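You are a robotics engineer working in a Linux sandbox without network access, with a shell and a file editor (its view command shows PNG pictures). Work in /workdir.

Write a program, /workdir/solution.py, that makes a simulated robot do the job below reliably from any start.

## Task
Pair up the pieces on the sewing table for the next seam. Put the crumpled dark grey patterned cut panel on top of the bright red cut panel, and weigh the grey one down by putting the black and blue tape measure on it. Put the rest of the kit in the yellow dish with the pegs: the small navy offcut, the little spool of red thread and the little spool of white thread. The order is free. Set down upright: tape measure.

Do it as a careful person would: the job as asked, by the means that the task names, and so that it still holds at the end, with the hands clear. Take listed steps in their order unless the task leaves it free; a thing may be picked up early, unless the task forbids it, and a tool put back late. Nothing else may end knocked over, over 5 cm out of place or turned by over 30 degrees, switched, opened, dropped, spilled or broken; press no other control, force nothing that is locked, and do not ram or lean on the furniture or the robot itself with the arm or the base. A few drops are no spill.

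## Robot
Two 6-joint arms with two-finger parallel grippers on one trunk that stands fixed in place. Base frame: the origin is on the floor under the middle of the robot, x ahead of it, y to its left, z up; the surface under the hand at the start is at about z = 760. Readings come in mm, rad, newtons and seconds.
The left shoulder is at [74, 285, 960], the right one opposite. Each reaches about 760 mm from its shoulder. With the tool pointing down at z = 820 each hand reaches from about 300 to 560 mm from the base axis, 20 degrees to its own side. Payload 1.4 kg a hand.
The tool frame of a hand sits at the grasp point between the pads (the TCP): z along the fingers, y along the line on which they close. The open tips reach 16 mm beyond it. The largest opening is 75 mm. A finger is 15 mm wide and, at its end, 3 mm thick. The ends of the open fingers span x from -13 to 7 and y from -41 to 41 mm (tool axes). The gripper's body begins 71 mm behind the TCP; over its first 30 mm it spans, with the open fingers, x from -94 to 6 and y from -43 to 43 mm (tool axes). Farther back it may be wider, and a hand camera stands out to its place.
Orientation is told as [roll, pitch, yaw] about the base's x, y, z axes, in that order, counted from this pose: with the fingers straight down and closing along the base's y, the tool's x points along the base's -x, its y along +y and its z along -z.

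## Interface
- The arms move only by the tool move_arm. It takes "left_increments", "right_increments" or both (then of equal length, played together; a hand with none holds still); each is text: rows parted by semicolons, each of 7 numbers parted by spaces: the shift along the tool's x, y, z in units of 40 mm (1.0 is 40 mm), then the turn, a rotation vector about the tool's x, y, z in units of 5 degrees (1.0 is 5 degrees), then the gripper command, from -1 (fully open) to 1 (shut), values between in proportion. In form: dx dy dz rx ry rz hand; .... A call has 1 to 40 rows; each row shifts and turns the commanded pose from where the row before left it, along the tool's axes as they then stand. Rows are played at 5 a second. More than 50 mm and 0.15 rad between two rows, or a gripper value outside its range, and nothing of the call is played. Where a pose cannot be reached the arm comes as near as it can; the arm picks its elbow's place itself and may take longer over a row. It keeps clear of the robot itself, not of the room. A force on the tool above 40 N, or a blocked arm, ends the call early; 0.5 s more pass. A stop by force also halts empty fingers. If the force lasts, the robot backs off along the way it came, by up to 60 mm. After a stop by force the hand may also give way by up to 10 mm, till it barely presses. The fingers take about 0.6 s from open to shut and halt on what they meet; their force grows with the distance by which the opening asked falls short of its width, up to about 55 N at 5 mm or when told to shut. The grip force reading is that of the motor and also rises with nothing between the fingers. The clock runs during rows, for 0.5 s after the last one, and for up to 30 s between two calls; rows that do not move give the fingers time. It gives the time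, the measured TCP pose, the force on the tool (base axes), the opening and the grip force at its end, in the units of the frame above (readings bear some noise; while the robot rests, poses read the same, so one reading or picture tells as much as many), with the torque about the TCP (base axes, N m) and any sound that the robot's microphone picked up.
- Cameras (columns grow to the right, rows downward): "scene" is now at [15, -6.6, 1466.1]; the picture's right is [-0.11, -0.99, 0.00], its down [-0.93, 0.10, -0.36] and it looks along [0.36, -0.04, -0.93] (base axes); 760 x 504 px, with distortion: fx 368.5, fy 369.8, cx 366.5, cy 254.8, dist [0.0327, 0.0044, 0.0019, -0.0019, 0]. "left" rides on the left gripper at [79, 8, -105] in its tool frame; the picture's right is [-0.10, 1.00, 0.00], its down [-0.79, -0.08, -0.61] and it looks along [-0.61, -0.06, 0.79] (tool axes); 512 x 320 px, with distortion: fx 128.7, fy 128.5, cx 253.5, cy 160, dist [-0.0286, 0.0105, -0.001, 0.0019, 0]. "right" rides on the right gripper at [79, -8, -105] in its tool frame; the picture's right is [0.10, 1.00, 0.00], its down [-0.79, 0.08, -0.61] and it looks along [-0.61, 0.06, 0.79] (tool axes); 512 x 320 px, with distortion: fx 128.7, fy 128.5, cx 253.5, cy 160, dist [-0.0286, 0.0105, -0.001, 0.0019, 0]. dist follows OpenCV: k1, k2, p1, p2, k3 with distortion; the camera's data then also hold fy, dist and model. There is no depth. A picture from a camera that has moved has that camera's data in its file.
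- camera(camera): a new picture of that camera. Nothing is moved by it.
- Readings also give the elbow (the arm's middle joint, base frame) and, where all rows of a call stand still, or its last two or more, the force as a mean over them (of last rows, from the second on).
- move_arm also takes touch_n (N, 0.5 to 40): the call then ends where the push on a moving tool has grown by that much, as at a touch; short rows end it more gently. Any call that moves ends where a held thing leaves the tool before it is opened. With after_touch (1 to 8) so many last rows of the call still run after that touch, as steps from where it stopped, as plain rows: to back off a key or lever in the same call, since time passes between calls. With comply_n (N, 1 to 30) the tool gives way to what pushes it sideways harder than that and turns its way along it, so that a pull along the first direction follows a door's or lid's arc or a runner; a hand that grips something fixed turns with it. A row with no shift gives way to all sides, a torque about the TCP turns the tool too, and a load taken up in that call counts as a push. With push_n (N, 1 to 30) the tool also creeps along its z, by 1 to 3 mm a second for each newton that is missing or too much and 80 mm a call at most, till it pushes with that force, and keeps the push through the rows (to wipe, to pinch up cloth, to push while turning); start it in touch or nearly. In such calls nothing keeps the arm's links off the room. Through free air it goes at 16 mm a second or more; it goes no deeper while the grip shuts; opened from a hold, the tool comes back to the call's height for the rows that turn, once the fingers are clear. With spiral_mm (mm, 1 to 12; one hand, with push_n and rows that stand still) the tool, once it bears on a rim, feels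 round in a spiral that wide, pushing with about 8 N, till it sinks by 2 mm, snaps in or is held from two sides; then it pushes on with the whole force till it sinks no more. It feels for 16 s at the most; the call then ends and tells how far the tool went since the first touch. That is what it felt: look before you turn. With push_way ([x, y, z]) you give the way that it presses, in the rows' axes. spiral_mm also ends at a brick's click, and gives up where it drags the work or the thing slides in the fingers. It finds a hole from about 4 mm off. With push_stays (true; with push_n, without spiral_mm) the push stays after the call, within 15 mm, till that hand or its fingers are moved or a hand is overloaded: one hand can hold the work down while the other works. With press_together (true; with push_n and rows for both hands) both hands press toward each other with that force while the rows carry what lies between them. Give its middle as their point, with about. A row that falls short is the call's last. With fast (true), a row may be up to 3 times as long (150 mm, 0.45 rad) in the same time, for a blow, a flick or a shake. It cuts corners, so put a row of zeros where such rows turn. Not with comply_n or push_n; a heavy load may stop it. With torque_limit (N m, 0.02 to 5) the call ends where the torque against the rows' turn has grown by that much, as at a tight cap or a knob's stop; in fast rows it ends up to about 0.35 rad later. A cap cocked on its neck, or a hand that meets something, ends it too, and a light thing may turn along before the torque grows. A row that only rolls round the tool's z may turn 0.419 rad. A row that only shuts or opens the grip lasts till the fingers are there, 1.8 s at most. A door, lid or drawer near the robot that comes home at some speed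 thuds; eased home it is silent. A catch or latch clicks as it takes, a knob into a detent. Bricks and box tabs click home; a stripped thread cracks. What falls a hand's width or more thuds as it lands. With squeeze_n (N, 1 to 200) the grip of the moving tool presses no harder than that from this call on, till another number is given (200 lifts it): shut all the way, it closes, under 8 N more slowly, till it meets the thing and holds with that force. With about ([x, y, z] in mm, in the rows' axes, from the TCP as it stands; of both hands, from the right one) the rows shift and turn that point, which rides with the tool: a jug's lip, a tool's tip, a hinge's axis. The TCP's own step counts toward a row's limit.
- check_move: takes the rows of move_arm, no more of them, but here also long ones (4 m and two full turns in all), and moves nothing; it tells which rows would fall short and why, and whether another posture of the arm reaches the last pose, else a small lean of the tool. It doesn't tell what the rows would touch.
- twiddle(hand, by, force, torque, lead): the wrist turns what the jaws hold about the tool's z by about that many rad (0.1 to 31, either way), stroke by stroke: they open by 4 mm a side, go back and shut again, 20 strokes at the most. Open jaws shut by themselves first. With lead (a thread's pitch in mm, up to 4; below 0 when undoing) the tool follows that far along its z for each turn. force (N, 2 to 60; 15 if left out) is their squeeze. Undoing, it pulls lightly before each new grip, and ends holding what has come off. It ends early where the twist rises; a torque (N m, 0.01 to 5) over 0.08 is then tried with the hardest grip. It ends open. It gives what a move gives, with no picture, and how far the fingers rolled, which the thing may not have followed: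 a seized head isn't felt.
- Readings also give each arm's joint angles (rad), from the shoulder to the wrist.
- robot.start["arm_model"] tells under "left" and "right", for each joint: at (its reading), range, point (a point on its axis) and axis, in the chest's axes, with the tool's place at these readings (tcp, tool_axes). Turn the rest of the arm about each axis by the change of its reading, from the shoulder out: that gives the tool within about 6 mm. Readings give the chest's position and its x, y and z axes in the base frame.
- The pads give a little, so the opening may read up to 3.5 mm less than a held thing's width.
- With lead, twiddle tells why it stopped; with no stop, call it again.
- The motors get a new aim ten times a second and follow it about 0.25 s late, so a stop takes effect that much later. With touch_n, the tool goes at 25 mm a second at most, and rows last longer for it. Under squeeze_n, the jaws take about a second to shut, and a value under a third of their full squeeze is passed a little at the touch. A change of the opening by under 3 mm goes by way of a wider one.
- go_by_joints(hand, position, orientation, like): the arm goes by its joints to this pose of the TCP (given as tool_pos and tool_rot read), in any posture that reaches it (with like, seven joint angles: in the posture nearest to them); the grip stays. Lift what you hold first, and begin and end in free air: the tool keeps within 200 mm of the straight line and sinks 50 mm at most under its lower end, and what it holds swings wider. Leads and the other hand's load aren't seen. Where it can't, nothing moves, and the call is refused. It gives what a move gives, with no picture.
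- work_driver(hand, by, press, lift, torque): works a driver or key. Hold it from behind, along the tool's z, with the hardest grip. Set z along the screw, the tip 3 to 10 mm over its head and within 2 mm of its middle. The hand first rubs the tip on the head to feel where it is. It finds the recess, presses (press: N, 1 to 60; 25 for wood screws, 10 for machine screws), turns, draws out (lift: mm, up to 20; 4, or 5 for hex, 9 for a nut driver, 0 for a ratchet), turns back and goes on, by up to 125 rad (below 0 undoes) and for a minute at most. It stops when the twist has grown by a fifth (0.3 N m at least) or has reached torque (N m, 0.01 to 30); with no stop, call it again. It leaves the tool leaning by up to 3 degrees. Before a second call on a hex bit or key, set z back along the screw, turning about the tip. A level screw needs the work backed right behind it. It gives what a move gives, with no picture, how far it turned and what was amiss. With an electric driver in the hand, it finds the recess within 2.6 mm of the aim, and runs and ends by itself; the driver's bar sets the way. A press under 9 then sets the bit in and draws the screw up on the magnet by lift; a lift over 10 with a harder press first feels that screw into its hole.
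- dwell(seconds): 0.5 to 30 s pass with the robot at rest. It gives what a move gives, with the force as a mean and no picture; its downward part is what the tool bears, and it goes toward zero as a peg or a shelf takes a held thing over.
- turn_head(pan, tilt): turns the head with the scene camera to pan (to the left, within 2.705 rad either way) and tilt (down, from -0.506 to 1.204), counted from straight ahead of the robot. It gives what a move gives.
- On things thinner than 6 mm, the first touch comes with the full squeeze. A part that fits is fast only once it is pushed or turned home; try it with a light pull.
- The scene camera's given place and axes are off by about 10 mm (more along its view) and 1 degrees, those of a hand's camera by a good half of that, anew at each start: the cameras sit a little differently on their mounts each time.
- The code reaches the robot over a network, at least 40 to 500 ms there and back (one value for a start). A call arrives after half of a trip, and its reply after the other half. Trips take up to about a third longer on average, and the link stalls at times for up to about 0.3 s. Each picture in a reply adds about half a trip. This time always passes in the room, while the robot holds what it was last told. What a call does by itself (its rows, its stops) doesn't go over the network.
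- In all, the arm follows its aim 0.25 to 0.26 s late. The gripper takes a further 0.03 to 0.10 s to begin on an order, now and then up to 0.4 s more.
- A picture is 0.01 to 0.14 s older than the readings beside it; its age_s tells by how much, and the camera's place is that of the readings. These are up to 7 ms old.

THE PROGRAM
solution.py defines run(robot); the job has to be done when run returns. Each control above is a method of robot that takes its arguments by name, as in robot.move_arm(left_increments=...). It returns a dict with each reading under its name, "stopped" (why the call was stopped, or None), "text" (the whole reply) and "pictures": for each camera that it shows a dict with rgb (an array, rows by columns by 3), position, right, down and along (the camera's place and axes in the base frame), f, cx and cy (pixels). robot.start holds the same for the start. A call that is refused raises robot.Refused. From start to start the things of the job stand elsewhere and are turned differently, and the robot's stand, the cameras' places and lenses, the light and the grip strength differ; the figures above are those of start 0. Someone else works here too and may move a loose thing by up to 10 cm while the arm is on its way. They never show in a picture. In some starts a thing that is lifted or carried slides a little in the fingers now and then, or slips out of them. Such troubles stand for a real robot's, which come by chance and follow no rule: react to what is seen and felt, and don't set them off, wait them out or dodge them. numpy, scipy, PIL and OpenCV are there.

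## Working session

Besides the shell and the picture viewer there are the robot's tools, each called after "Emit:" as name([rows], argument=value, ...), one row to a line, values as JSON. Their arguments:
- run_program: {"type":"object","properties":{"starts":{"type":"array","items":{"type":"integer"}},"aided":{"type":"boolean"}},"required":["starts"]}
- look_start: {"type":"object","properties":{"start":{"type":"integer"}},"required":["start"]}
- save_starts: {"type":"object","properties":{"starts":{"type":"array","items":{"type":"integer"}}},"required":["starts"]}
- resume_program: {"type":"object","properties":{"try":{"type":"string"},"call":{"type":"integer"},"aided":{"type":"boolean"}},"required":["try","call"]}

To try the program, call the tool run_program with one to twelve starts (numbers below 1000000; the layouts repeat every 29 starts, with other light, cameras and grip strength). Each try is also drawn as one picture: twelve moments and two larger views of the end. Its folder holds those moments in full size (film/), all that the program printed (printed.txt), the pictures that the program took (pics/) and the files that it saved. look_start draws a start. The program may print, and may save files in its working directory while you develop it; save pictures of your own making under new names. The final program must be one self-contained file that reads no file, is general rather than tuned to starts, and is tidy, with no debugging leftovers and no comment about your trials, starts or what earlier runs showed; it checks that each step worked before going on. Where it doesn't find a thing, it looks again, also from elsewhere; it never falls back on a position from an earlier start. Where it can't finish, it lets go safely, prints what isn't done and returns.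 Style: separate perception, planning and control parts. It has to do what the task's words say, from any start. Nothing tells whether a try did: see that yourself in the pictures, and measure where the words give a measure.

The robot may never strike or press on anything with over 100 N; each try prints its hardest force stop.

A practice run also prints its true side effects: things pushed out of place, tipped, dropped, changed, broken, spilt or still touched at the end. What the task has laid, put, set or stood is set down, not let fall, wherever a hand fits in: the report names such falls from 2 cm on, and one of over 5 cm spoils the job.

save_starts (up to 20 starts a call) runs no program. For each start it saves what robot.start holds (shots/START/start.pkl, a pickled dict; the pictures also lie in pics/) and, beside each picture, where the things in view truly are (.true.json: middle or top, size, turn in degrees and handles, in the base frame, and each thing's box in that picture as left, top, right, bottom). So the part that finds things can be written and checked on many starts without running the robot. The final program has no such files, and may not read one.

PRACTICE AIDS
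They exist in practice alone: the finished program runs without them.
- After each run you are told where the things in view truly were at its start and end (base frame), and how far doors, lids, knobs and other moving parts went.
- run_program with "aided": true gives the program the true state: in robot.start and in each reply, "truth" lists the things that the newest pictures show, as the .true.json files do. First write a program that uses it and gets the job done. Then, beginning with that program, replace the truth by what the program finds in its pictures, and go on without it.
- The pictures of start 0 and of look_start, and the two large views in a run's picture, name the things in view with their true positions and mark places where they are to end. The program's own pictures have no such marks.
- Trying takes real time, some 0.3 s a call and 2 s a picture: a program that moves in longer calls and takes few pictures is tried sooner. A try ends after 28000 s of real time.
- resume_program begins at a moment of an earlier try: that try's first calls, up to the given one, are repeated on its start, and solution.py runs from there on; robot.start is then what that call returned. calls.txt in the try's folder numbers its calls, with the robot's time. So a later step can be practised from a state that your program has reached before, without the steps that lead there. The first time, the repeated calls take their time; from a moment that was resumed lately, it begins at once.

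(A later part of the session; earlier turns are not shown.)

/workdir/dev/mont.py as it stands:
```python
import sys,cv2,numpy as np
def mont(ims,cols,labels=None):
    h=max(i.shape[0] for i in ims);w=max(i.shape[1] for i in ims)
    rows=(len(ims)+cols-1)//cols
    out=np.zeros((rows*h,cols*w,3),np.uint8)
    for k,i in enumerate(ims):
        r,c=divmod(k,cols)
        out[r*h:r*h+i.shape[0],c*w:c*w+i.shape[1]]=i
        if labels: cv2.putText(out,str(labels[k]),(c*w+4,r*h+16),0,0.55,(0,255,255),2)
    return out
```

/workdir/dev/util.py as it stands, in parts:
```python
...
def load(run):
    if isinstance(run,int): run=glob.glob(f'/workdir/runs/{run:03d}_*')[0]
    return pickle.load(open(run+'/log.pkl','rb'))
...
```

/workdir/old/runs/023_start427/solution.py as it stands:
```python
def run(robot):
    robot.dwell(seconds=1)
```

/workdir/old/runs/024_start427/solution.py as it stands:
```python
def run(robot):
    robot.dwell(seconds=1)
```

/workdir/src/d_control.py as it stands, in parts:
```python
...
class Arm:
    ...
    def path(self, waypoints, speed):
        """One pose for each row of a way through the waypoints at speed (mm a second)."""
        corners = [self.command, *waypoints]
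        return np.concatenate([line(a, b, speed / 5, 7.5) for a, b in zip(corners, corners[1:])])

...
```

```bash
cd /workdir && ls runs/037_start2022 runs/037_start2022/film; for d in runs/037_*; do echo "$d: $(cat $d/printed.txt | tr '\n' '|')"; done; cat dev/util.py | head -50; ls runs/037_start2022/pics | tail -8
```

```text
runs/037_start2022:
calls.txt
film
film.png
pics
printed.txt
solution.py

runs/037_start2022/film:
00_0s.png
01_31s.png
02_55s.png
03_76s.png
04_94s.png
05_113s.png
06_134s.png
07_171s.png
08_206s.png
09_232s.png
10_279s.png
11_297s.png
runs/037_start2002: 
runs/037_start2004: 
runs/037_start2006: 
runs/037_start2008: 
runs/037_start2010: 
runs/037_start2012: 
runs/037_start2014: Looking again: stopped in row 3 (right hand): the held thing left the tool; the commanded pose is now the measured one|
runs/037_start2016: 
runs/037_start2018: 
runs/037_start2020: 
runs/037_start2022: 
runs/037_start2024: 
import sys,cv2,pickle,glob,json,numpy as np
sys.path.insert(0,'/workdir/dev');sys.path.insert(0,'/workdir')
from mont import mont
from scipy.spatial.transform import Rotation as Rot
np.set_printoptions(precision=1,suppress=True,linewidth=170)
def load(run):
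    if isinstance(run,int): run=glob.glob(f'/workdir/runs/{run:03d}_*')[0]
    return pickle.load(open(run+'/log.pkl','rb'))
def pics(log,cam=None):
    out=[];last=None
    for i,(n,k,o) in enumerate(log):
        if 'left_tool_pos' in o: last=o
        for c,p in o.get('pictures',{}).items():
            if n!='start' and (cam is None or c in cam): out.append((i,c,p,o.get('truth'),last))
    return out
def bgr(p,s=1): 
    i=np.ascontiguousarray(p['rgb'][...,::-1])
    return cv2.resize(i,None,fx=s,fy=s,interpolation=cv2.INTER_CUBIC) if s!=1 else i
def proj(p,P):
    P=np.asarray(P,float);R=np.array([p['right'],p['down'],p['along']]);q=(P-p['position'])@R.T
    x=q[...,0]/q[...,2];y=q[...,1]/q[...,2];k1,k2,p1,p2,k3=p['dist'];r=x*x+y*y;d=1+k1*r+k2*r*r
    return np.stack([p['f']*(x*d+2*p1*x*y+p2*(r+2*x*x))+p['cx'],p['fy']*(y*d+p1*(r+2*y*y)+2*p2*x*y)+p['cy']],-1)
def top(p,z=760,xr=(850,100),yr=(700,-750),res=1.):
    X,Y=np.meshgrid(np.arange(xr[0],xr[1],-res),np.arange(yr[0],yr[1],-res),indexing='ij')
    u=proj(p,np.stack([X,Y,X*0+z],-1)).astype(np.float32)
    return cv2.remap(bgr(p),u[...,0],u[...,1],cv2.INTER_CUBIC)
def overlay(p,truth,s=2):
    im=bgr(p,s)
    def pl(P,col=(0,255,0)):
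        P=np.array(P,float)
        if (((P-p['position'])@p['along'])<20).any(): return
        u=(proj(p,P)+.5)*s-.5
        if np.abs(u).max()<5000: cv2.polylines(im,[np.int32(u*16)],True,col,1,cv2.LINE_AA,4)
    for t in truth:
        if 'own_corners' in t: pl(t['own_corners'])
        elif 'size' in t and t['tilt']<15:
            a,b,h=np.array(t['size'])/2;R=Rot.from_euler('z',t['yaw'],degrees=True).as_matrix()
            pts=[[a*np.cos(x),a*np.sin(x),h] for x in np.linspace(0,6.28,16)] if 'spool' in t['name'] else [[a,b,h],[-a,b,h],[-a,-b,h],[a,-b,h]]
            pl(np.array(pts)@R.T+t['centre'])
            if 'tape' in t['name'] or 'spool' in t['name']: pl((np.array(pts)*[1,1,-1])@R.T+t['centre'],(255,255,0))
    return im
def crop(p,c,half=(110,80),s=3):
    u=proj(p,c);x=int(np.clip(u[0]-half[0],0,p['rgb'].shape[1]-2*half[0]));y=int(np.clip(u[1]-half[1],0,p['rgb'].shape[0]-2*half[1]))
    return cv2.resize(bgr(p)[y:y+2*half[1],x:x+2*half[0]],None,fx=s,fy=s,interpolation=cv2.INTER_CUBIC)
def sheet(run,c,sel=None,cols=4,name='a'):
    P=pics(load(run));
    if sel is not None: P=[P[i] for i in sel] if not isinstance(sel,slice) else P[sel]
    cv2.imwrite(f'/workdir/view/{name}.png',mont([crop(p,c,(95,80),2) if k=='scene' else cv2.resize(bgr(p)[:230,118:391],(380,320),interpolation=cv2.INTER_CUBIC) for i,k,p,*_ in P],cols,[x[0] for x in P]))
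def surveys(pat='00[4578]_*'):
    for r in sorted(glob.glob('/workdir/runs/'+pat)):
137_right.json
137_right.png
140_right.json
140_right.png
147_right.json
147_right.png
162_scene.json
162_scene.png
```

View /workdir/runs/037_start2022/film.png

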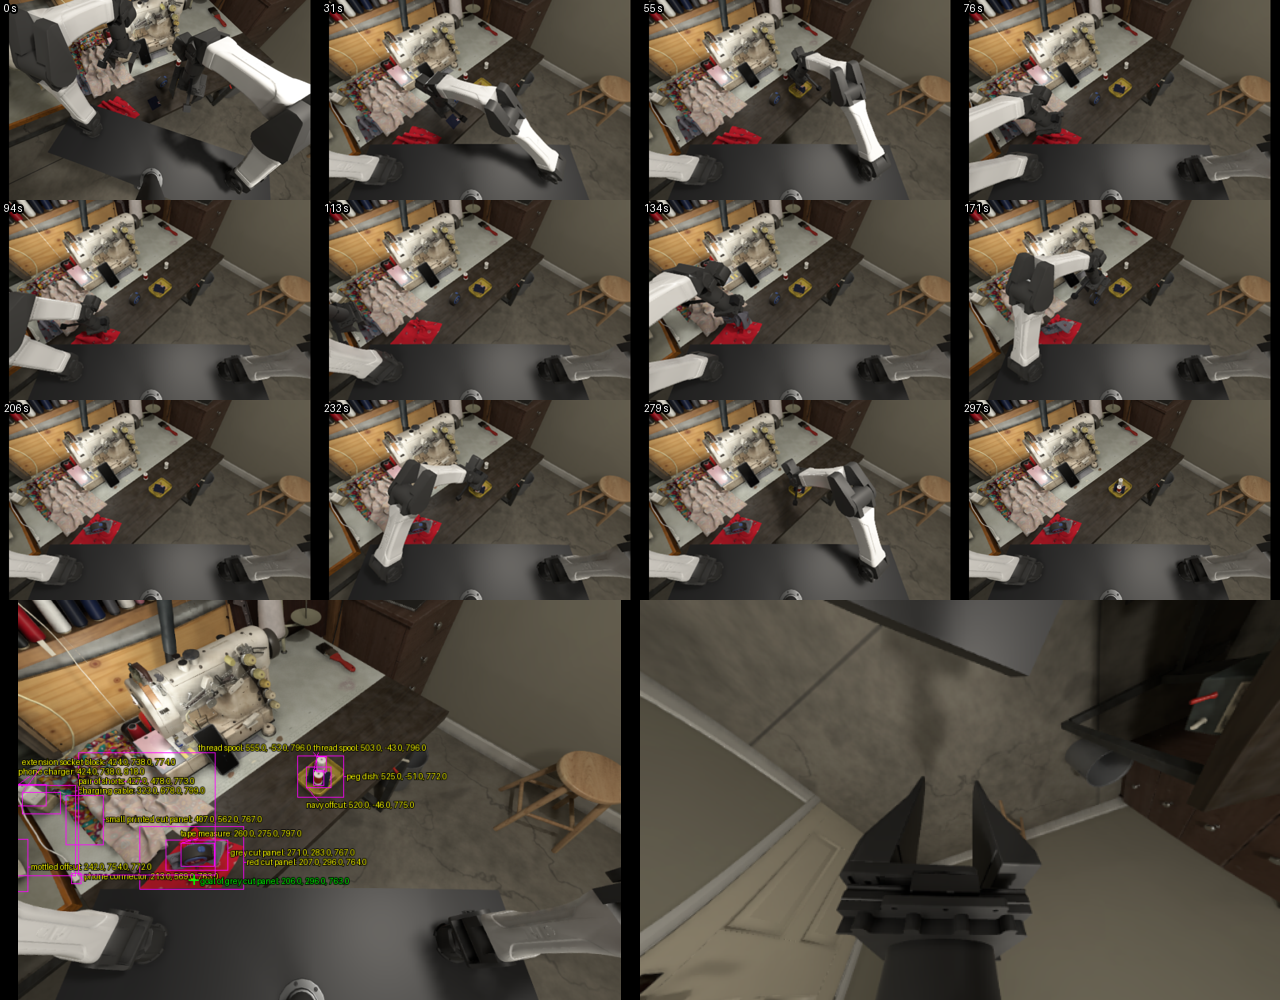

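```bash
cd /workdir && cat > dev/ends.py <<'EOF'
import sys,glob,json,cv2,numpy as np
from dev.util import *
import solution as S
tiles=[];names=[]
for r in sorted(glob.glob('/workdir/runs/'+sys.argv[1])):
    f=sorted(glob.glob(r+'/pics/*_scene.png'))[-1]
    p=json.load(open(f[:-4]+'.json'))
    p={k:(np.array(v) if isinstance(v,list) else v) for k,v in p.items()}
    im=cv2.imread(f);p['rgb']=im[...,::-1]
    hsv=cv2.cvtColor(cv2.GaussianBlur(im,(0,0),1.5),cv2.COLOR_BGR2HSV)
    def blob(m):
        m=cv2.morphologyEx(m.astype(np.uint8),cv2.MORPH_CLOSE,np.ones((15,15),np.uint8))
        n,l,st,c=cv2.connectedComponentsWithStats(m);return c[1+np.argmax(st[1:,4])]
    low=np.zeros(im.shape[:2],bool);low[190:]=1
    c1=blob(((hsv[...,0]<5)|(hsv[...,0]>170))&(hsv[...,1]>170)&low)
    low[:,:350]=0;low[:,660:]=0
    c2=blob((hsv[...,0]>19)&(hsv[...,0]<33)&(hsv[...,1]>150)&(hsv[...,2]>50)&low)
    def cr(c,h): return cv2.resize(cv2.getRectSubPix(im,(2*h,2*h),tuple(map(float,c))),(250,250),interpolation=cv2.INTER_CUBIC)
    t=np.hstack([cr(c1,75),cr(c2,50)]);t=(255*(t/255.)**.7).astype(np.uint8)
    tiles.append(t);names.append(r.split('start')[-1])
cv2.imwrite('/workdir/view/a.png',mont(tiles,3,names))
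EOF
OMP_NUM_THREADS=1 python -m dev.ends '037_*'
```

```text
(no output)
```

View /workdir/view/a.png

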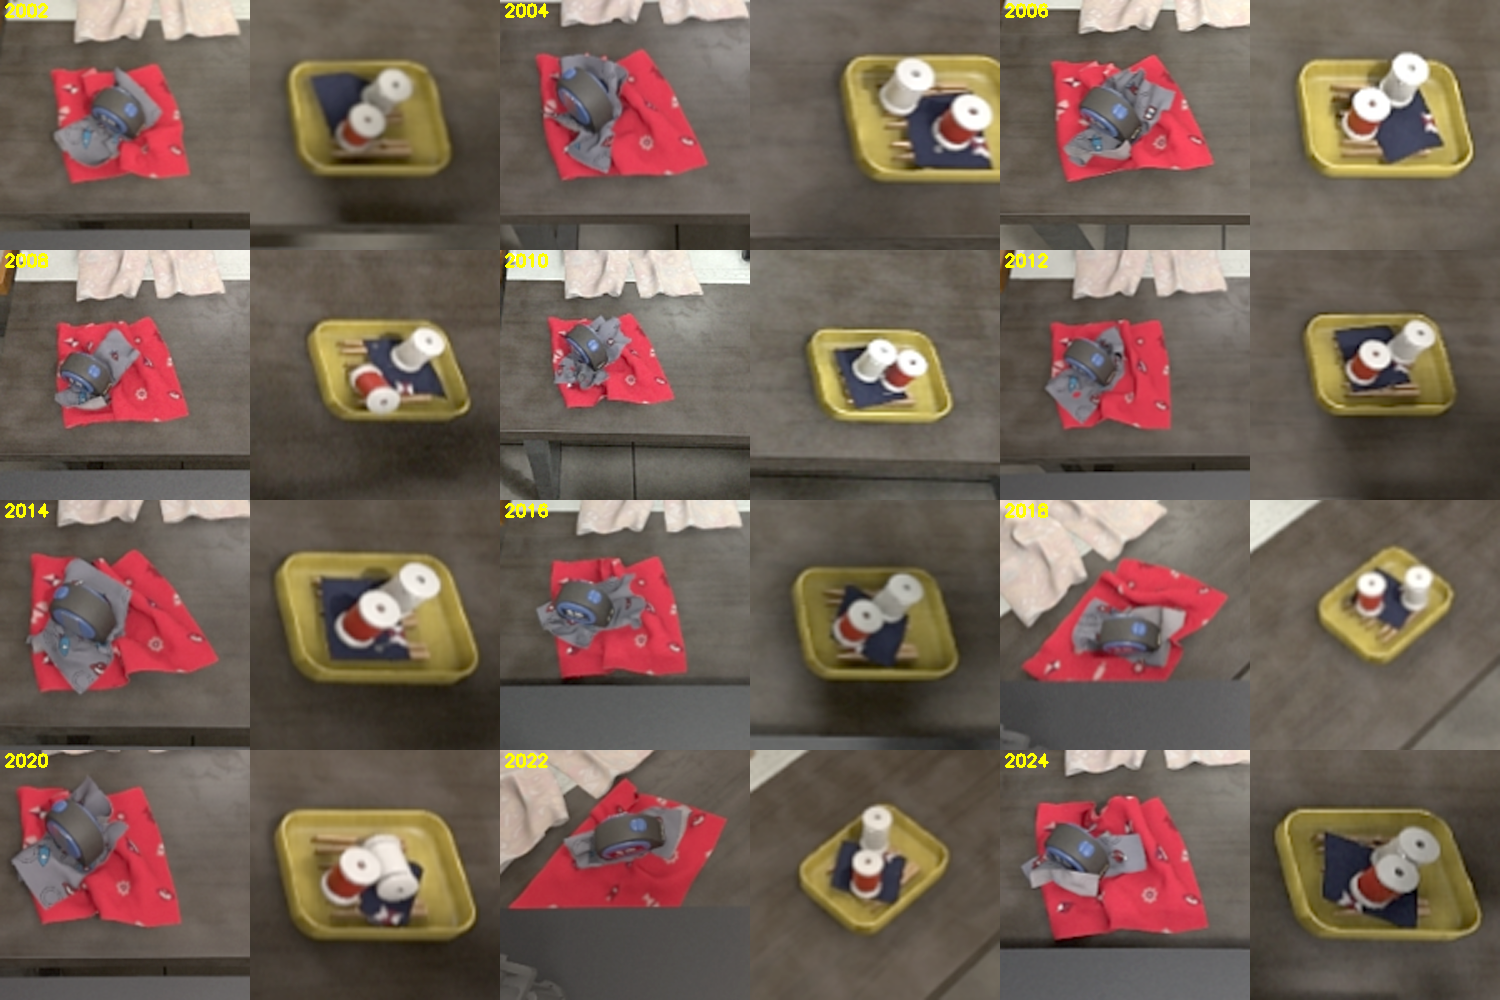

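```bash
cd /workdir && cp solution.py old/final_037.py && grep -n -i -B6 -A6 'left the tool' runs/037_start2014/calls.txt | cut -c1-260; head -5 runs/037_start2014/calls.txt | cut -c1-260; ls runs/037_start2014/pics | grep png | tr '\n' ' '
```

```text
1 6.3 s move_arm
2 6.4 s camera
3 10.6 s move_arm
4 10.8 s camera
5 12.8 s turn_head
000_left.png 000_right.png 000_scene.png 003_left.png 005_right.png 008_scene.png 011_right.png 013_right.png 027_right.png 035_scene.png 038_left.png 040_left.png 058_scene.png 061_right.png 063_right.png 070_right.png 073_right.png 079_scene.png 082_right.png 084_right.png 091_right.png 093_right.png 096_right.png 109_scene.png 112_right.png 114_right.png 122_right.png 135_scene.png 137_right.png 139_right.png 147_right.png 161_scene.png 
```

Emit:
run_program(starts=[2025,2026,2027,2028,2029])

```text
start 2025: the program ran to its end; ended at 238 s after 123 calls; force stops 0; side effects: none; picture: runs/038_start2025/film.png
truly, at the start (base frame, mm): grey cut panel middle [582.0, 181.0, 769.0], its own corners [[505.0, 232.0, 760.0], [500.0, 130.0, 760.0], [653.0, 134.0, 760.0], [665.0, 215.0, 761.0]], 59% lying open; red cut panel middle [332.0, 80.0, 770.0], its own corners [[247.0, 133.0, 760.0], [263.0, -43.0, 760.0], [423.0, 29.0, 761.0], [416.0, 162.0, 760.0]], 55% lying open; tape measure middle [330.0, -269.0, 793.0], turned -89.0 degrees; navy offcut middle [290.0, -143.0, 762.0], its own corners [[252.0, -114.0, 760.0], [258.0, -173.0, 762.0], [327.0, -173.0, 760.0], [321.0, -115.0, 767.0]], 100% lying open; peg dish middle [335.0, -407.0, 772.0], turned -90.0 degrees; thread spool middle [421.0, -408.0, 781.0], turned 71.0 degrees; thread spool middle [378.0, -558.0, 781.0], turned -113.0 degrees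; clothes peg middle [309.0, -407.0, 769.0], turned -90.0 degrees; clothes peg middle [335.0, -407.0, 769.0], turned -90.0 degrees; clothes peg middle [361.0, -407.0, 769.0], turned -90.0 degrees; middle needle tension knob middle [608.0, -425.0, 979.0], turned to 90.0 degrees (shut 0.0, open 180.0); left needle tension knob middle [608.0, -403.0, 1031.0], turned to 90.0 degrees (shut 0.0, open 180.0); right needle tension knob middle [614.0, -445.0, 936.0], turned to 90.0 degrees (shut 0.0, open 180.0); spreader tension knob middle [613.0, -458.0, 889.0], turned to 90.0 degrees (shut 0.0, open 180.0); looper tension knob middle [604.0, -465.0, 851.0], turned to 90.0 degrees (shut 0.0, open 180.0); looper cover door middle [626.0, -346.0, 812.0], turned to -0.0 degrees (shut 0.0, open 80.0)
truly, at the end (base frame, mm): grey cut panel middle [335.0, 70.0, 776.0], its own corners [[344.0, 131.0, 772.0], [272.0, 98.0, 781.0], [318.0, 36.0, 788.0], [403.0, 46.0, 797.0]], 40% lying open; red cut panel middle [330.0, 85.0, 766.0], its own corners [[247.0, 133.0, 760.0], [256.0, -36.0, 761.0], [429.0, 8.0, 760.0], [416.0, 162.0, 760.0]], 58% lying open; tape measure middle [350.0, 71.0, 796.0], turned -121.0 degrees; navy offcut middle [327.0, -425.0, 773.0], its own corners [[363.0, -394.0, 775.0], [304.0, -388.0, 776.0], [292.0, -453.0, 764.0], [351.0, -460.0, 765.0]], 100% lying open; peg dish middle [335.0, -407.0, 772.0], turned -90.0 degrees; thread spool middle [325.0, -387.0, 796.0], turned 74.0 degrees; thread spool middle [348.0, -430.0, 796.0], turned -118.0 degrees; clothes peg middle [309.0, -407.0, 769.0], turned -90.0 degrees; clothes peg middle [334.0, -408.0, 769.0], turned -91.0 degrees; clothes peg middle [361.0, -407.0, 769.0], turned -90.0 degrees; motor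 switch middle [205.0, -682.0, 670.0], turned to -0.0 degrees (shut 0.0, open 44.0); lamp switch middle [205.0, -738.0, 680.0], turned to 44.0 degrees (shut 0.0, open 44.0)
truly, parts that move: middle needle tension knob turns from 0 (shut) to 180 (open) degrees: 90 at the start, 90 to 90 on the way, 90 at the end; left needle tension knob turns from 0 (shut) to 180 (open) degrees: 90 at the start, 90 to 90 on the way, 90 at the end; right needle tension knob turns from 0 (shut) to 180 (open) degrees: 90 at the start, 90 to 90 on the way, 90 at the end; spreader tension knob turns from 0 (shut) to 180 (open) degrees: 90 at the start, 90 to 90 on the way, 90 at the end; looper tension knob turns from 0 (shut) to 180 (open) degrees: 90 at the start, 90 to 90 on the way, 90 at the end; looper cover door turns from 0 (shut) to 80 (open) degrees: -0 at the start, -0 to -0 on the way, -0 at the end; motor switch turns from 0 (shut) to 44 (open) degrees: -0 at the start, -0 to -0 on the way, -0 at the end; lamp switch turns from 0 (shut) to 44 (open) degrees: 44 at the start, 44 to 44 on the way, 44 at the end

start 2026: the program ran to its end; ended at 244 s after 120 calls; force stops 0; side effects: none; picture: runs/038_start2026/film.png
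truly, at the start (base frame, mm): grey cut panel middle [582.0, 281.0, 769.0], its own corners [[505.0, 332.0, 760.0], [500.0, 230.0, 760.0], [653.0, 234.0, 760.0], [665.0, 315.0, 761.0]], 59% lying open; red cut panel middle [332.0, 180.0, 770.0], its own corners [[247.0, 233.0, 760.0], [263.0, 57.0, 760.0], [423.0, 129.0, 761.0], [416.0, 262.0, 760.0]], 55% lying open; tape measure middle [359.0, -126.0, 793.0], turned 64.0 degrees; navy offcut middle [290.0, -43.0, 762.0], its own corners [[252.0, -14.0, 760.0], [258.0, -73.0, 762.0], [327.0, -73.0, 760.0], [321.0, -15.0, 767.0]], 100% lying open; peg dish middle [335.0, -260.0, 772.0], turned -90.0 degrees; thread spool middle [434.0, -238.0, 781.0], turned -17.0 degrees; thread spool middle [407.0, -420.0, 781.0], turned -139.0 degrees; clothes peg middle [309.0, -260.0, 769.0], turned -90.0 degrees; clothes peg middle [335.0, -260.0, 769.0], turned -90.0 degrees; clothes peg middle [361.0, -260.0, 769.0], turned -90.0 degrees; left needle tension knob middle [608.0, -303.0, 1031.0], turned to 90.0 degrees (shut 0.0, open 180.0); middle needle tension knob middle [608.0, -325.0, 979.0], turned to 90.0 degrees (shut 0.0, open 180.0); right needle tension knob middle [614.0, -345.0, 936.0], turned to 90.0 degrees (shut 0.0, open 180.0); spreader tension knob middle [613.0, -358.0, 889.0], turned to 90.0 degrees (shut 0.0, open 180.0); phone middle [605.0, -124.0, 818.0], turned 90.0 degrees; looper cover door middle [626.0, -246.0, 812.0], turned to -0.0 degrees (shut 0.0, open 80.0)
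truly, at the end (base frame, mm): grey cut panel middle [332.0, 177.0, 778.0], its own corners [[340.0, 255.0, 776.0], [268.0, 181.0, 788.0], [309.0, 107.0, 809.0], [401.0, 148.0, 774.0]], 44% lying open; red cut panel middle [334.0, 184.0, 768.0], its own corners [[247.0, 231.0, 760.0], [264.0, 64.0, 760.0], [429.0, 131.0, 760.0], [417.0, 263.0, 760.0]], 55% lying open; tape measure middle [315.0, 196.0, 797.0], turned 61.0 degrees; navy offcut middle [329.0, -277.0, 774.0], its own corners [[363.0, -244.0, 774.0], [305.0, -241.0, 775.0], [295.0, -308.0, 767.0], [354.0, -312.0, 769.0]], 100% lying open; peg dish middle [335.0, -260.0, 772.0], turned -90.0 degrees; thread spool middle [323.0, -239.0, 796.0], turned -11.0 degrees; thread spool middle [351.0, -280.0, 796.0], turned -167.0 degrees; motor switch middle [205.0, -582.0, 670.0], turned to -0.0 degrees (shut 0.0, open 44.0); lamp switch middle [205.0, -638.0, 680.0], turned to 44.0 degrees (shut 0.0, open 44.0); clothes peg middle [309.0, -260.0, 769.0], turned -90.0 degrees; clothes peg middle [361.0, -260.0, 769.0], turned -90.0 degrees
truly, parts that move: left needle tension knob turns from 0 (shut) to 180 (open) degrees: 90 at the start, 90 to 90 on the way, 90 at the end; middle needle tension knob turns from 0 (shut) to 180 (open) degrees: 90 at the start, 90 to 90 on the way, 90 at the end; right needle tension knob turns from 0 (shut) to 180 (open) degrees: 90 at the start, 90 to 90 on the way, 90 at the end; spreader tension knob turns from 0 (shut) to 180 (open) degrees: 90 at the start, 90 to 90 on the way, 90 at the end; looper cover door turns from 0 (shut) to 80 (open) degrees: -0 at the start, -0 to -0 on the way, -0 at the end; oil filler lid turns from 0 (shut) to 110 (open) degrees: -0 at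 the start, -0 to -0 on the way, -0 at the end; needle bar slides from 0 (shut) to 18 (open) mm: 0 at the start, 0 to 0 on the way, 0 at the end; foot pressure knob turns from 0 (shut) to 180 (open) degrees: 90 at the start, 90 to 90 on the way, 90 at the end

start 2027: the program ran to its end; ended at 276 s after 125 calls; force stops 0; side effects: none; picture: runs/038_start2027/film.png
truly, at the start (base frame, mm): grey cut panel middle [582.0, 181.0, 769.0], its own corners [[505.0, 232.0, 760.0], [500.0, 130.0, 760.0], [653.0, 134.0, 760.0], [665.0, 215.0, 761.0]], 59% lying open; red cut panel middle [332.0, 80.0, 770.0], its own corners [[247.0, 133.0, 760.0], [263.0, -43.0, 760.0], [423.0, 29.0, 761.0], [416.0, 162.0, 760.0]], 55% lying open; tape measure middle [377.0, -192.0, 793.0], turned -175.0 degrees; navy offcut middle [290.0, -143.0, 762.0], its own corners [[252.0, -114.0, 760.0], [258.0, -173.0, 762.0], [327.0, -173.0, 760.0], [321.0, -115.0, 767.0]], 100% lying open; peg dish middle [335.0, -323.0, 772.0], turned -90.0 degrees; thread spool middle [493.0, -261.0, 781.0], turned -66.0 degrees; thread spool middle [401.0, -492.0, 781.0], turned -52.0 degrees; clothes peg middle [335.0, -323.0, 769.0], turned -90.0 degrees; clothes peg middle [361.0, -323.0, 769.0], turned -90.0 degrees; clothes peg middle [309.0, -323.0, 769.0], turned -90.0 degrees; left needle tension knob middle [608.0, -403.0, 1031.0], turned to 90.0 degrees (shut 0.0, open 180.0); middle needle tension knob middle [608.0, -425.0, 979.0], turned to 90.0 degrees (shut 0.0, open 180.0); right needle tension knob middle [614.0, -445.0, 936.0], turned to 90.0 degrees (shut 0.0, open 180.0); spreader tension knob middle [613.0, -458.0, 889.0], turned to 90.0 degrees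 (shut 0.0, open 180.0); looper tension knob middle [604.0, -465.0, 851.0], turned to 90.0 degrees (shut 0.0, open 180.0); looper cover door middle [626.0, -346.0, 812.0], turned to -0.0 degrees (shut 0.0, open 80.0)
truly, at the end (base frame, mm): grey cut panel middle [331.0, 93.0, 774.0], its own corners [[273.0, 110.0, 770.0], [252.0, 113.0, 780.0], [322.0, 51.0, 776.0], [412.0, 96.0, 778.0]], 43% lying open; red cut panel middle [328.0, 88.0, 767.0], its own corners [[244.0, 129.0, 760.0], [266.0, -34.0, 761.0], [423.0, 43.0, 785.0], [415.0, 161.0, 760.0]], 53% lying open; tape measure middle [340.0, 90.0, 797.0], turned -113.0 degrees; navy offcut middle [331.0, -338.0, 775.0], its own corners [[362.0, -302.0, 779.0], [303.0, -304.0, 775.0], [300.0, -372.0, 770.0], [360.0, -371.0, 774.0]], 100% lying open; peg dish middle [335.0, -323.0, 772.0], turned -90.0 degrees; thread spool middle [325.0, -296.0, 796.0], turned -130.0 degrees; thread spool middle [350.0, -341.0, 796.0], turned -58.0 degrees; clothes peg middle [309.0, -323.0, 769.0], turned -90.0 degrees; motor switch middle [205.0, -682.0, 670.0], turned to -0.0 degrees (shut 0.0, open 44.0); lamp switch middle [205.0, -738.0, 680.0], turned to 44.0 degrees (shut 0.0, open 44.0); clothes peg middle [361.0, -323.0, 769.0], turned -90.0 degrees
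truly, parts that move: left needle tension knob turns from 0 (shut) to 180 (open) degrees: 90 at the start, 90 to 90 on the way, 90 at the end; middle needle tension knob turns from 0 (shut) to 180 (open) degrees: 90 at the start, 90 to 90 on the way, 90 at the end; right needle tension knob turns from 0 (shut) to 180 (open) degrees: 90 at the start, 90 to 90 on the way, 90 at the end; spreader tension knob turns from 0 (shut) to 180 (open) degrees: 90 at the start, 90 to 90 on the way, 90 at the end; looper tension knob turns from 0 (shut) to 180 (open) degrees: 90 at the start, 90 to 90 on the way, 90 at the end; looper cover door turns from 0 (shut) to 80 (open) degrees: -0 at the start, -0 to -0 on the way, -0 at the end; motor switch turns from 0 (shut) to 44 (open) degrees: -0 at the start, -0 to -0 on the way, -0 at the end; lamp switch turns from 0 (shut) to 44 (open) degrees: 44 at the start, 44 to 44 on the way, 44 at the end

start 2028: the program ran to its end; ended at 265 s after 121 calls; force stops 0; side effects: none; picture: runs/038_start2028/film.png
truly, at the start (base frame, mm): grey cut panel middle [632.0, 181.0, 769.0], its own corners [[555.0, 232.0, 760.0], [550.0, 130.0, 760.0], [703.0, 134.0, 760.0], [715.0, 215.0, 761.0]], 59% lying open; red cut panel middle [382.0, 80.0, 770.0], its own corners [[297.0, 133.0, 760.0], [313.0, -43.0, 760.0], [473.0, 29.0, 761.0], [466.0, 162.0, 760.0]], 55% lying open; tape measure middle [399.0, -281.0, 793.0], turned 75.0 degrees; navy offcut middle [340.0, -143.0, 762.0], its own corners [[302.0, -114.0, 760.0], [308.0, -173.0, 762.0], [377.0, -173.0, 760.0], [371.0, -115.0, 767.0]], 100% lying open; peg dish middle [385.0, -413.0, 772.0], turned -90.0 degrees; thread spool middle [486.0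, -259.0, 781.0], turned -157.0 degrees; thread spool middle [473.0, -404.0, 781.0], turned 39.0 degrees; clothes peg middle [359.0, -413.0, 769.0], turned -90.0 degrees; clothes peg middle [385.0, -413.0, 769.0], turned -90.0 degrees; clothes peg middle [411.0, -413.0, 769.0], turned -90.0 degrees; left needle tension knob middle [658.0, -403.0, 1031.0], turned to 90.0 degrees (shut 0.0, open 180.0); middle needle tension knob middle [658.0, -425.0, 979.0], turned to 90.0 degrees (shut 0.0, open 180.0); right needle tension knob middle [664.0, -445.0, 936.0], turned to 90.0 degrees (shut 0.0, open 180.0); spreader tension knob middle [663.0, -458.0, 889.0], turned to 90.0 degrees (shut 0.0, open 180.0); looper tension knob middle [654.0, -466.0, 851.0], turned to 90.0 degrees (shut 0.0, open 180.0); phone middle [655.0, -224.0, 818.0], turned 90.0 degrees
truly, at the end (base frame, mm): grey cut panel middle [378.0, 109.0, 774.0], its own corners [[319.0, 152.0, 779.0], [286.0, 103.0, 773.0], [417.0, 34.0, 792.0], [467.0, 136.0, 770.0]], 50% lying open; red cut panel middle [380.0, 88.0, 767.0], its own corners [[293.0, 132.0, 760.0], [325.0, -43.0, 760.0], [481.0, 42.0, 760.0], [465.0, 160.0, 760.0]], 55% lying open; tape measure middle [383.0, 99.0, 797.0], turned 44.0 degrees; navy offcut middle [379.0, -424.0, 775.0], its own corners [[339.0, -399.0, 776.0], [350.0, -457.0, 777.0], [420.0, -450.0, 775.0], [406.0, -391.0, 775.0]], 100% lying open; peg dish middle [385.0, -413.0, 772.0], turned -90.0 degrees; thread spool middle [377.0, -433.0, 796.0], turned 170.0 degrees; thread spool middle [392.0, -391.0, 796.0], turned 104.0 degrees; clothes peg middle [359.0, -413.0, 769.0], turned -90.0 degrees; motor switch middle [255.0, -682.0, 670.0], turned to -0.0 degrees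 (shut 0.0, open 44.0); clothes peg middle [385.0, -413.0, 769.0], turned -90.0 degrees; lamp switch middle [255.0, -738.0, 680.0], turned to 44.0 degrees (shut 0.0, open 44.0); clothes peg middle [411.0, -413.0, 769.0], turned -90.0 degrees
truly, parts that move: left needle tension knob turns from 0 (shut) to 180 (open) degrees: 90 at the start, 90 to 90 on the way, 90 at the end; middle needle tension knob turns from 0 (shut) to 180 (open) degrees: 90 at the start, 90 to 90 on the way, 90 at the end; right needle tension knob turns from 0 (shut) to 180 (open) degrees: 90 at the start, 90 to 90 on the way, 90 at the end; spreader tension knob turns from 0 (shut) to 180 (open) degrees: 90 at the start, 90 to 90 on the way, 90 at the end; looper tension knob turns from 0 (shut) to 180 (open) degrees: 90 at the start, 90 to 90 on the way, 90 at the end; motor switch turns from 0 (shut) to 44 (open) degrees: -0 at the start, -0 to -0 on the way, -0 at the end; lamp switch turns from 0 (shut) to 44 (open) degrees: 44 at the start, 44 to 44 on the way, 44 at the end; looper cover door turns from 0 (shut) to 80 (open) degrees: -0 at the start, -0 to -0 on the way, -0 at the end

start 2029: the program ran to its end; ended at 250 s after 119 calls; force stops 0; side effects: none; picture: runs/038_start2029/film.png
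truly, at the start (base frame, mm): grey cut panel middle [532.0, 231.0, 769.0], its own corners [[455.0, 282.0, 760.0], [450.0, 180.0, 760.0], [603.0, 184.0, 760.0], [615.0, 265.0, 761.0]], 59% lying open; red cut panel middle [282.0, 130.0, 770.0], its own corners [[197.0, 183.0, 760.0], [213.0, 7.0, 760.0], [373.0, 79.0, 761.0], [366.0, 212.0, 760.0]], 55% lying open; tape measure middle [332.0, -103.0, 793.0], turned 65.0 degrees; navy offcut middle [240.0, -93.0, 762.0], its own corners [[202.0, -64.0, 760.0], [208.0, -123.0, 762.0], [277.0, -123.0, 760.0], [271.0, -65.0, 767.0]], 100% lying open; peg dish middle [285.0, -285.0, 772.0], turned -90.0 degrees; thread spool middle [425.0, -271.0, 781.0], turned -35.0 degrees; thread spool middle [369.0, -372.0, 781.0], turned 0.0 degrees; clothes peg middle [311.0, -285.0, 769.0], turned -90.0 degrees; clothes peg middle [285.0, -285.0, 769.0], turned -90.0 degrees; clothes peg middle [259.0, -285.0, 769.0], turned -90.0 degrees; left needle tension knob middle [558.0, -353.0, 1031.0], turned to 90.0 degrees (shut 0.0, open 180.0); middle needle tension knob middle [558.0, -375.0, 979.0], turned to 90.0 degrees (shut 0.0, open 180.0); right needle tension knob middle [564.0, -395.0, 936.0], turned to 90.0 degrees (shut 0.0, open 180.0); phone middle [555.0, -174.0, 818.0], turned 90.0 degrees; spreader tension knob middle [563.0, -408.0, 889.0], turned to 90.0 degrees (shut 0.0, open 180.0); looper cover door middle [576.0, -296.0, 812.0], turned to -0.0 degrees (shut 0.0, open 80.0)
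truly, at the end (base frame, mm): grey cut panel middle [286.0, 146.0, 773.0], its own corners [[287.0, 224.0, 776.0], [214.0, 185.0, 792.0], [291.0, 96.0, 779.0], [343.0, 99.0, 761.0]], 40% lying open; red cut panel middle [281.0, 139.0, 766.0], its own corners [[195.0, 179.0, 761.0], [205.0, 27.0, 761.0], [375.0, 81.0, 762.0], [366.0, 206.0, 760.0]], 53% lying open; tape measure middle [294.0, 157.0, 797.0], turned 59.0 degrees; navy offcut middle [272.0, -287.0, 774.0], its own corners [[308.0, -256.0, 775.0], [249.0, -249.0, 776.0], [238.0, -317.0, 774.0], [296.0, -324.0, 774.0]], 100% lying open; peg dish middle [285.0, -285.0, 772.0], turned -90.0 degrees; thread spool middle [270.0, -279.0, 796.0], turned 37.0 degrees; thread spool middle [299.0, -303.0, 796.0], turned -27.0 degrees; motor switch middle [155.0, -632.0, 670.0], turned to -0.0 degrees (shut 0.0, open 44.0); clothes peg middle [259.0, -285.0, 769.0], turned -90.0 degrees; clothes peg middle [282.0, -285.0, 769.0], turned -91.0 degrees; clothes peg middle [311.0, -285.0, 769.0], turned -90.0 degrees
truly, parts that move: left needle tension knob turns from 0 (shut) to 180 (open) degrees: 90 at the start, 90 to 90 on the way, 90 at the end; middle needle tension knob turns from 0 (shut) to 180 (open) degrees: 90 at the start, 90 to 90 on the way, 90 at the end; right needle tension knob turns from 0 (shut) to 180 (open) degrees: 90 at the start, 90 to 90 on the way, 90 at the end; spreader tension knob turns from 0 (shut) to 180 (open) degrees: 90 at the start, 90 to 90 on the way, 90 at the end; looper cover door turns from 0 (shut) to 80 (open) degrees: -0 at the start, -0 to -0 on the way, -0 at the end; oil filler lid turns from 0 (shut) to 110 (open) degrees: -0 at the start, -0 to -0 on the way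, -0 at the end; presser foot slides from 0 (shut) to 8 (open) mm: -0 at the start, -0 to -0 on the way, -0 at the end; lamp switch turns from 0 (shut) to 44 (open) degrees: 44 at the start, 44 to 44 on the way, 44 at the end
```

```bash
cd /workdir && OMP_NUM_THREADS=1 python -m dev.ends '038_*' && python - <<'EOF'
import sys;sys.path.insert(0,'/workdir')
from dev.util import *
r='/workdir/runs/037_start2014/pics/'
n=['058_scene','063_right','070_right','073_right','079_scene','082_right','093_right','096_right','109_scene']
ims=[]
for k in n:
    im=cv2.imread(r+k+'.png')
    if 'scene' in k: im=im[130:386,180:590]
    ims.append(cv2.resize(im,(512,320)))
cv2.imwrite('/workdir/view/b.png',mont(ims,3,n))
EOF
sed -n 45,70p runs/037_start2014/calls.txt | tr '\n' ';'
```

```text
45 94.0 s move_arm;46 94.1 s camera;47 106.8 s move_arm;48 107.0 s camera;49 110.7 s move_arm;50 110.9 s camera;51 114.8 s move_arm;52 116.2 s move_arm;53 117.1 s move_arm;54 118.9 s move_arm;55 120.3 s move_arm;56 120.5 s camera;57 123.8 s move_arm;58 123.9 s camera;59 126.6 s move_arm;60 127.4 s move_arm;61 128.7 s move_arm;62 134.7 s move_arm;63 134.9 s camera;64 147.1 s move_arm;65 147.2 s camera;66 150.5 s move_arm;67 150.7 s camera;68 154.0 s move_arm;69 155.4 s move_arm;70 156.3 s move_arm;
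```

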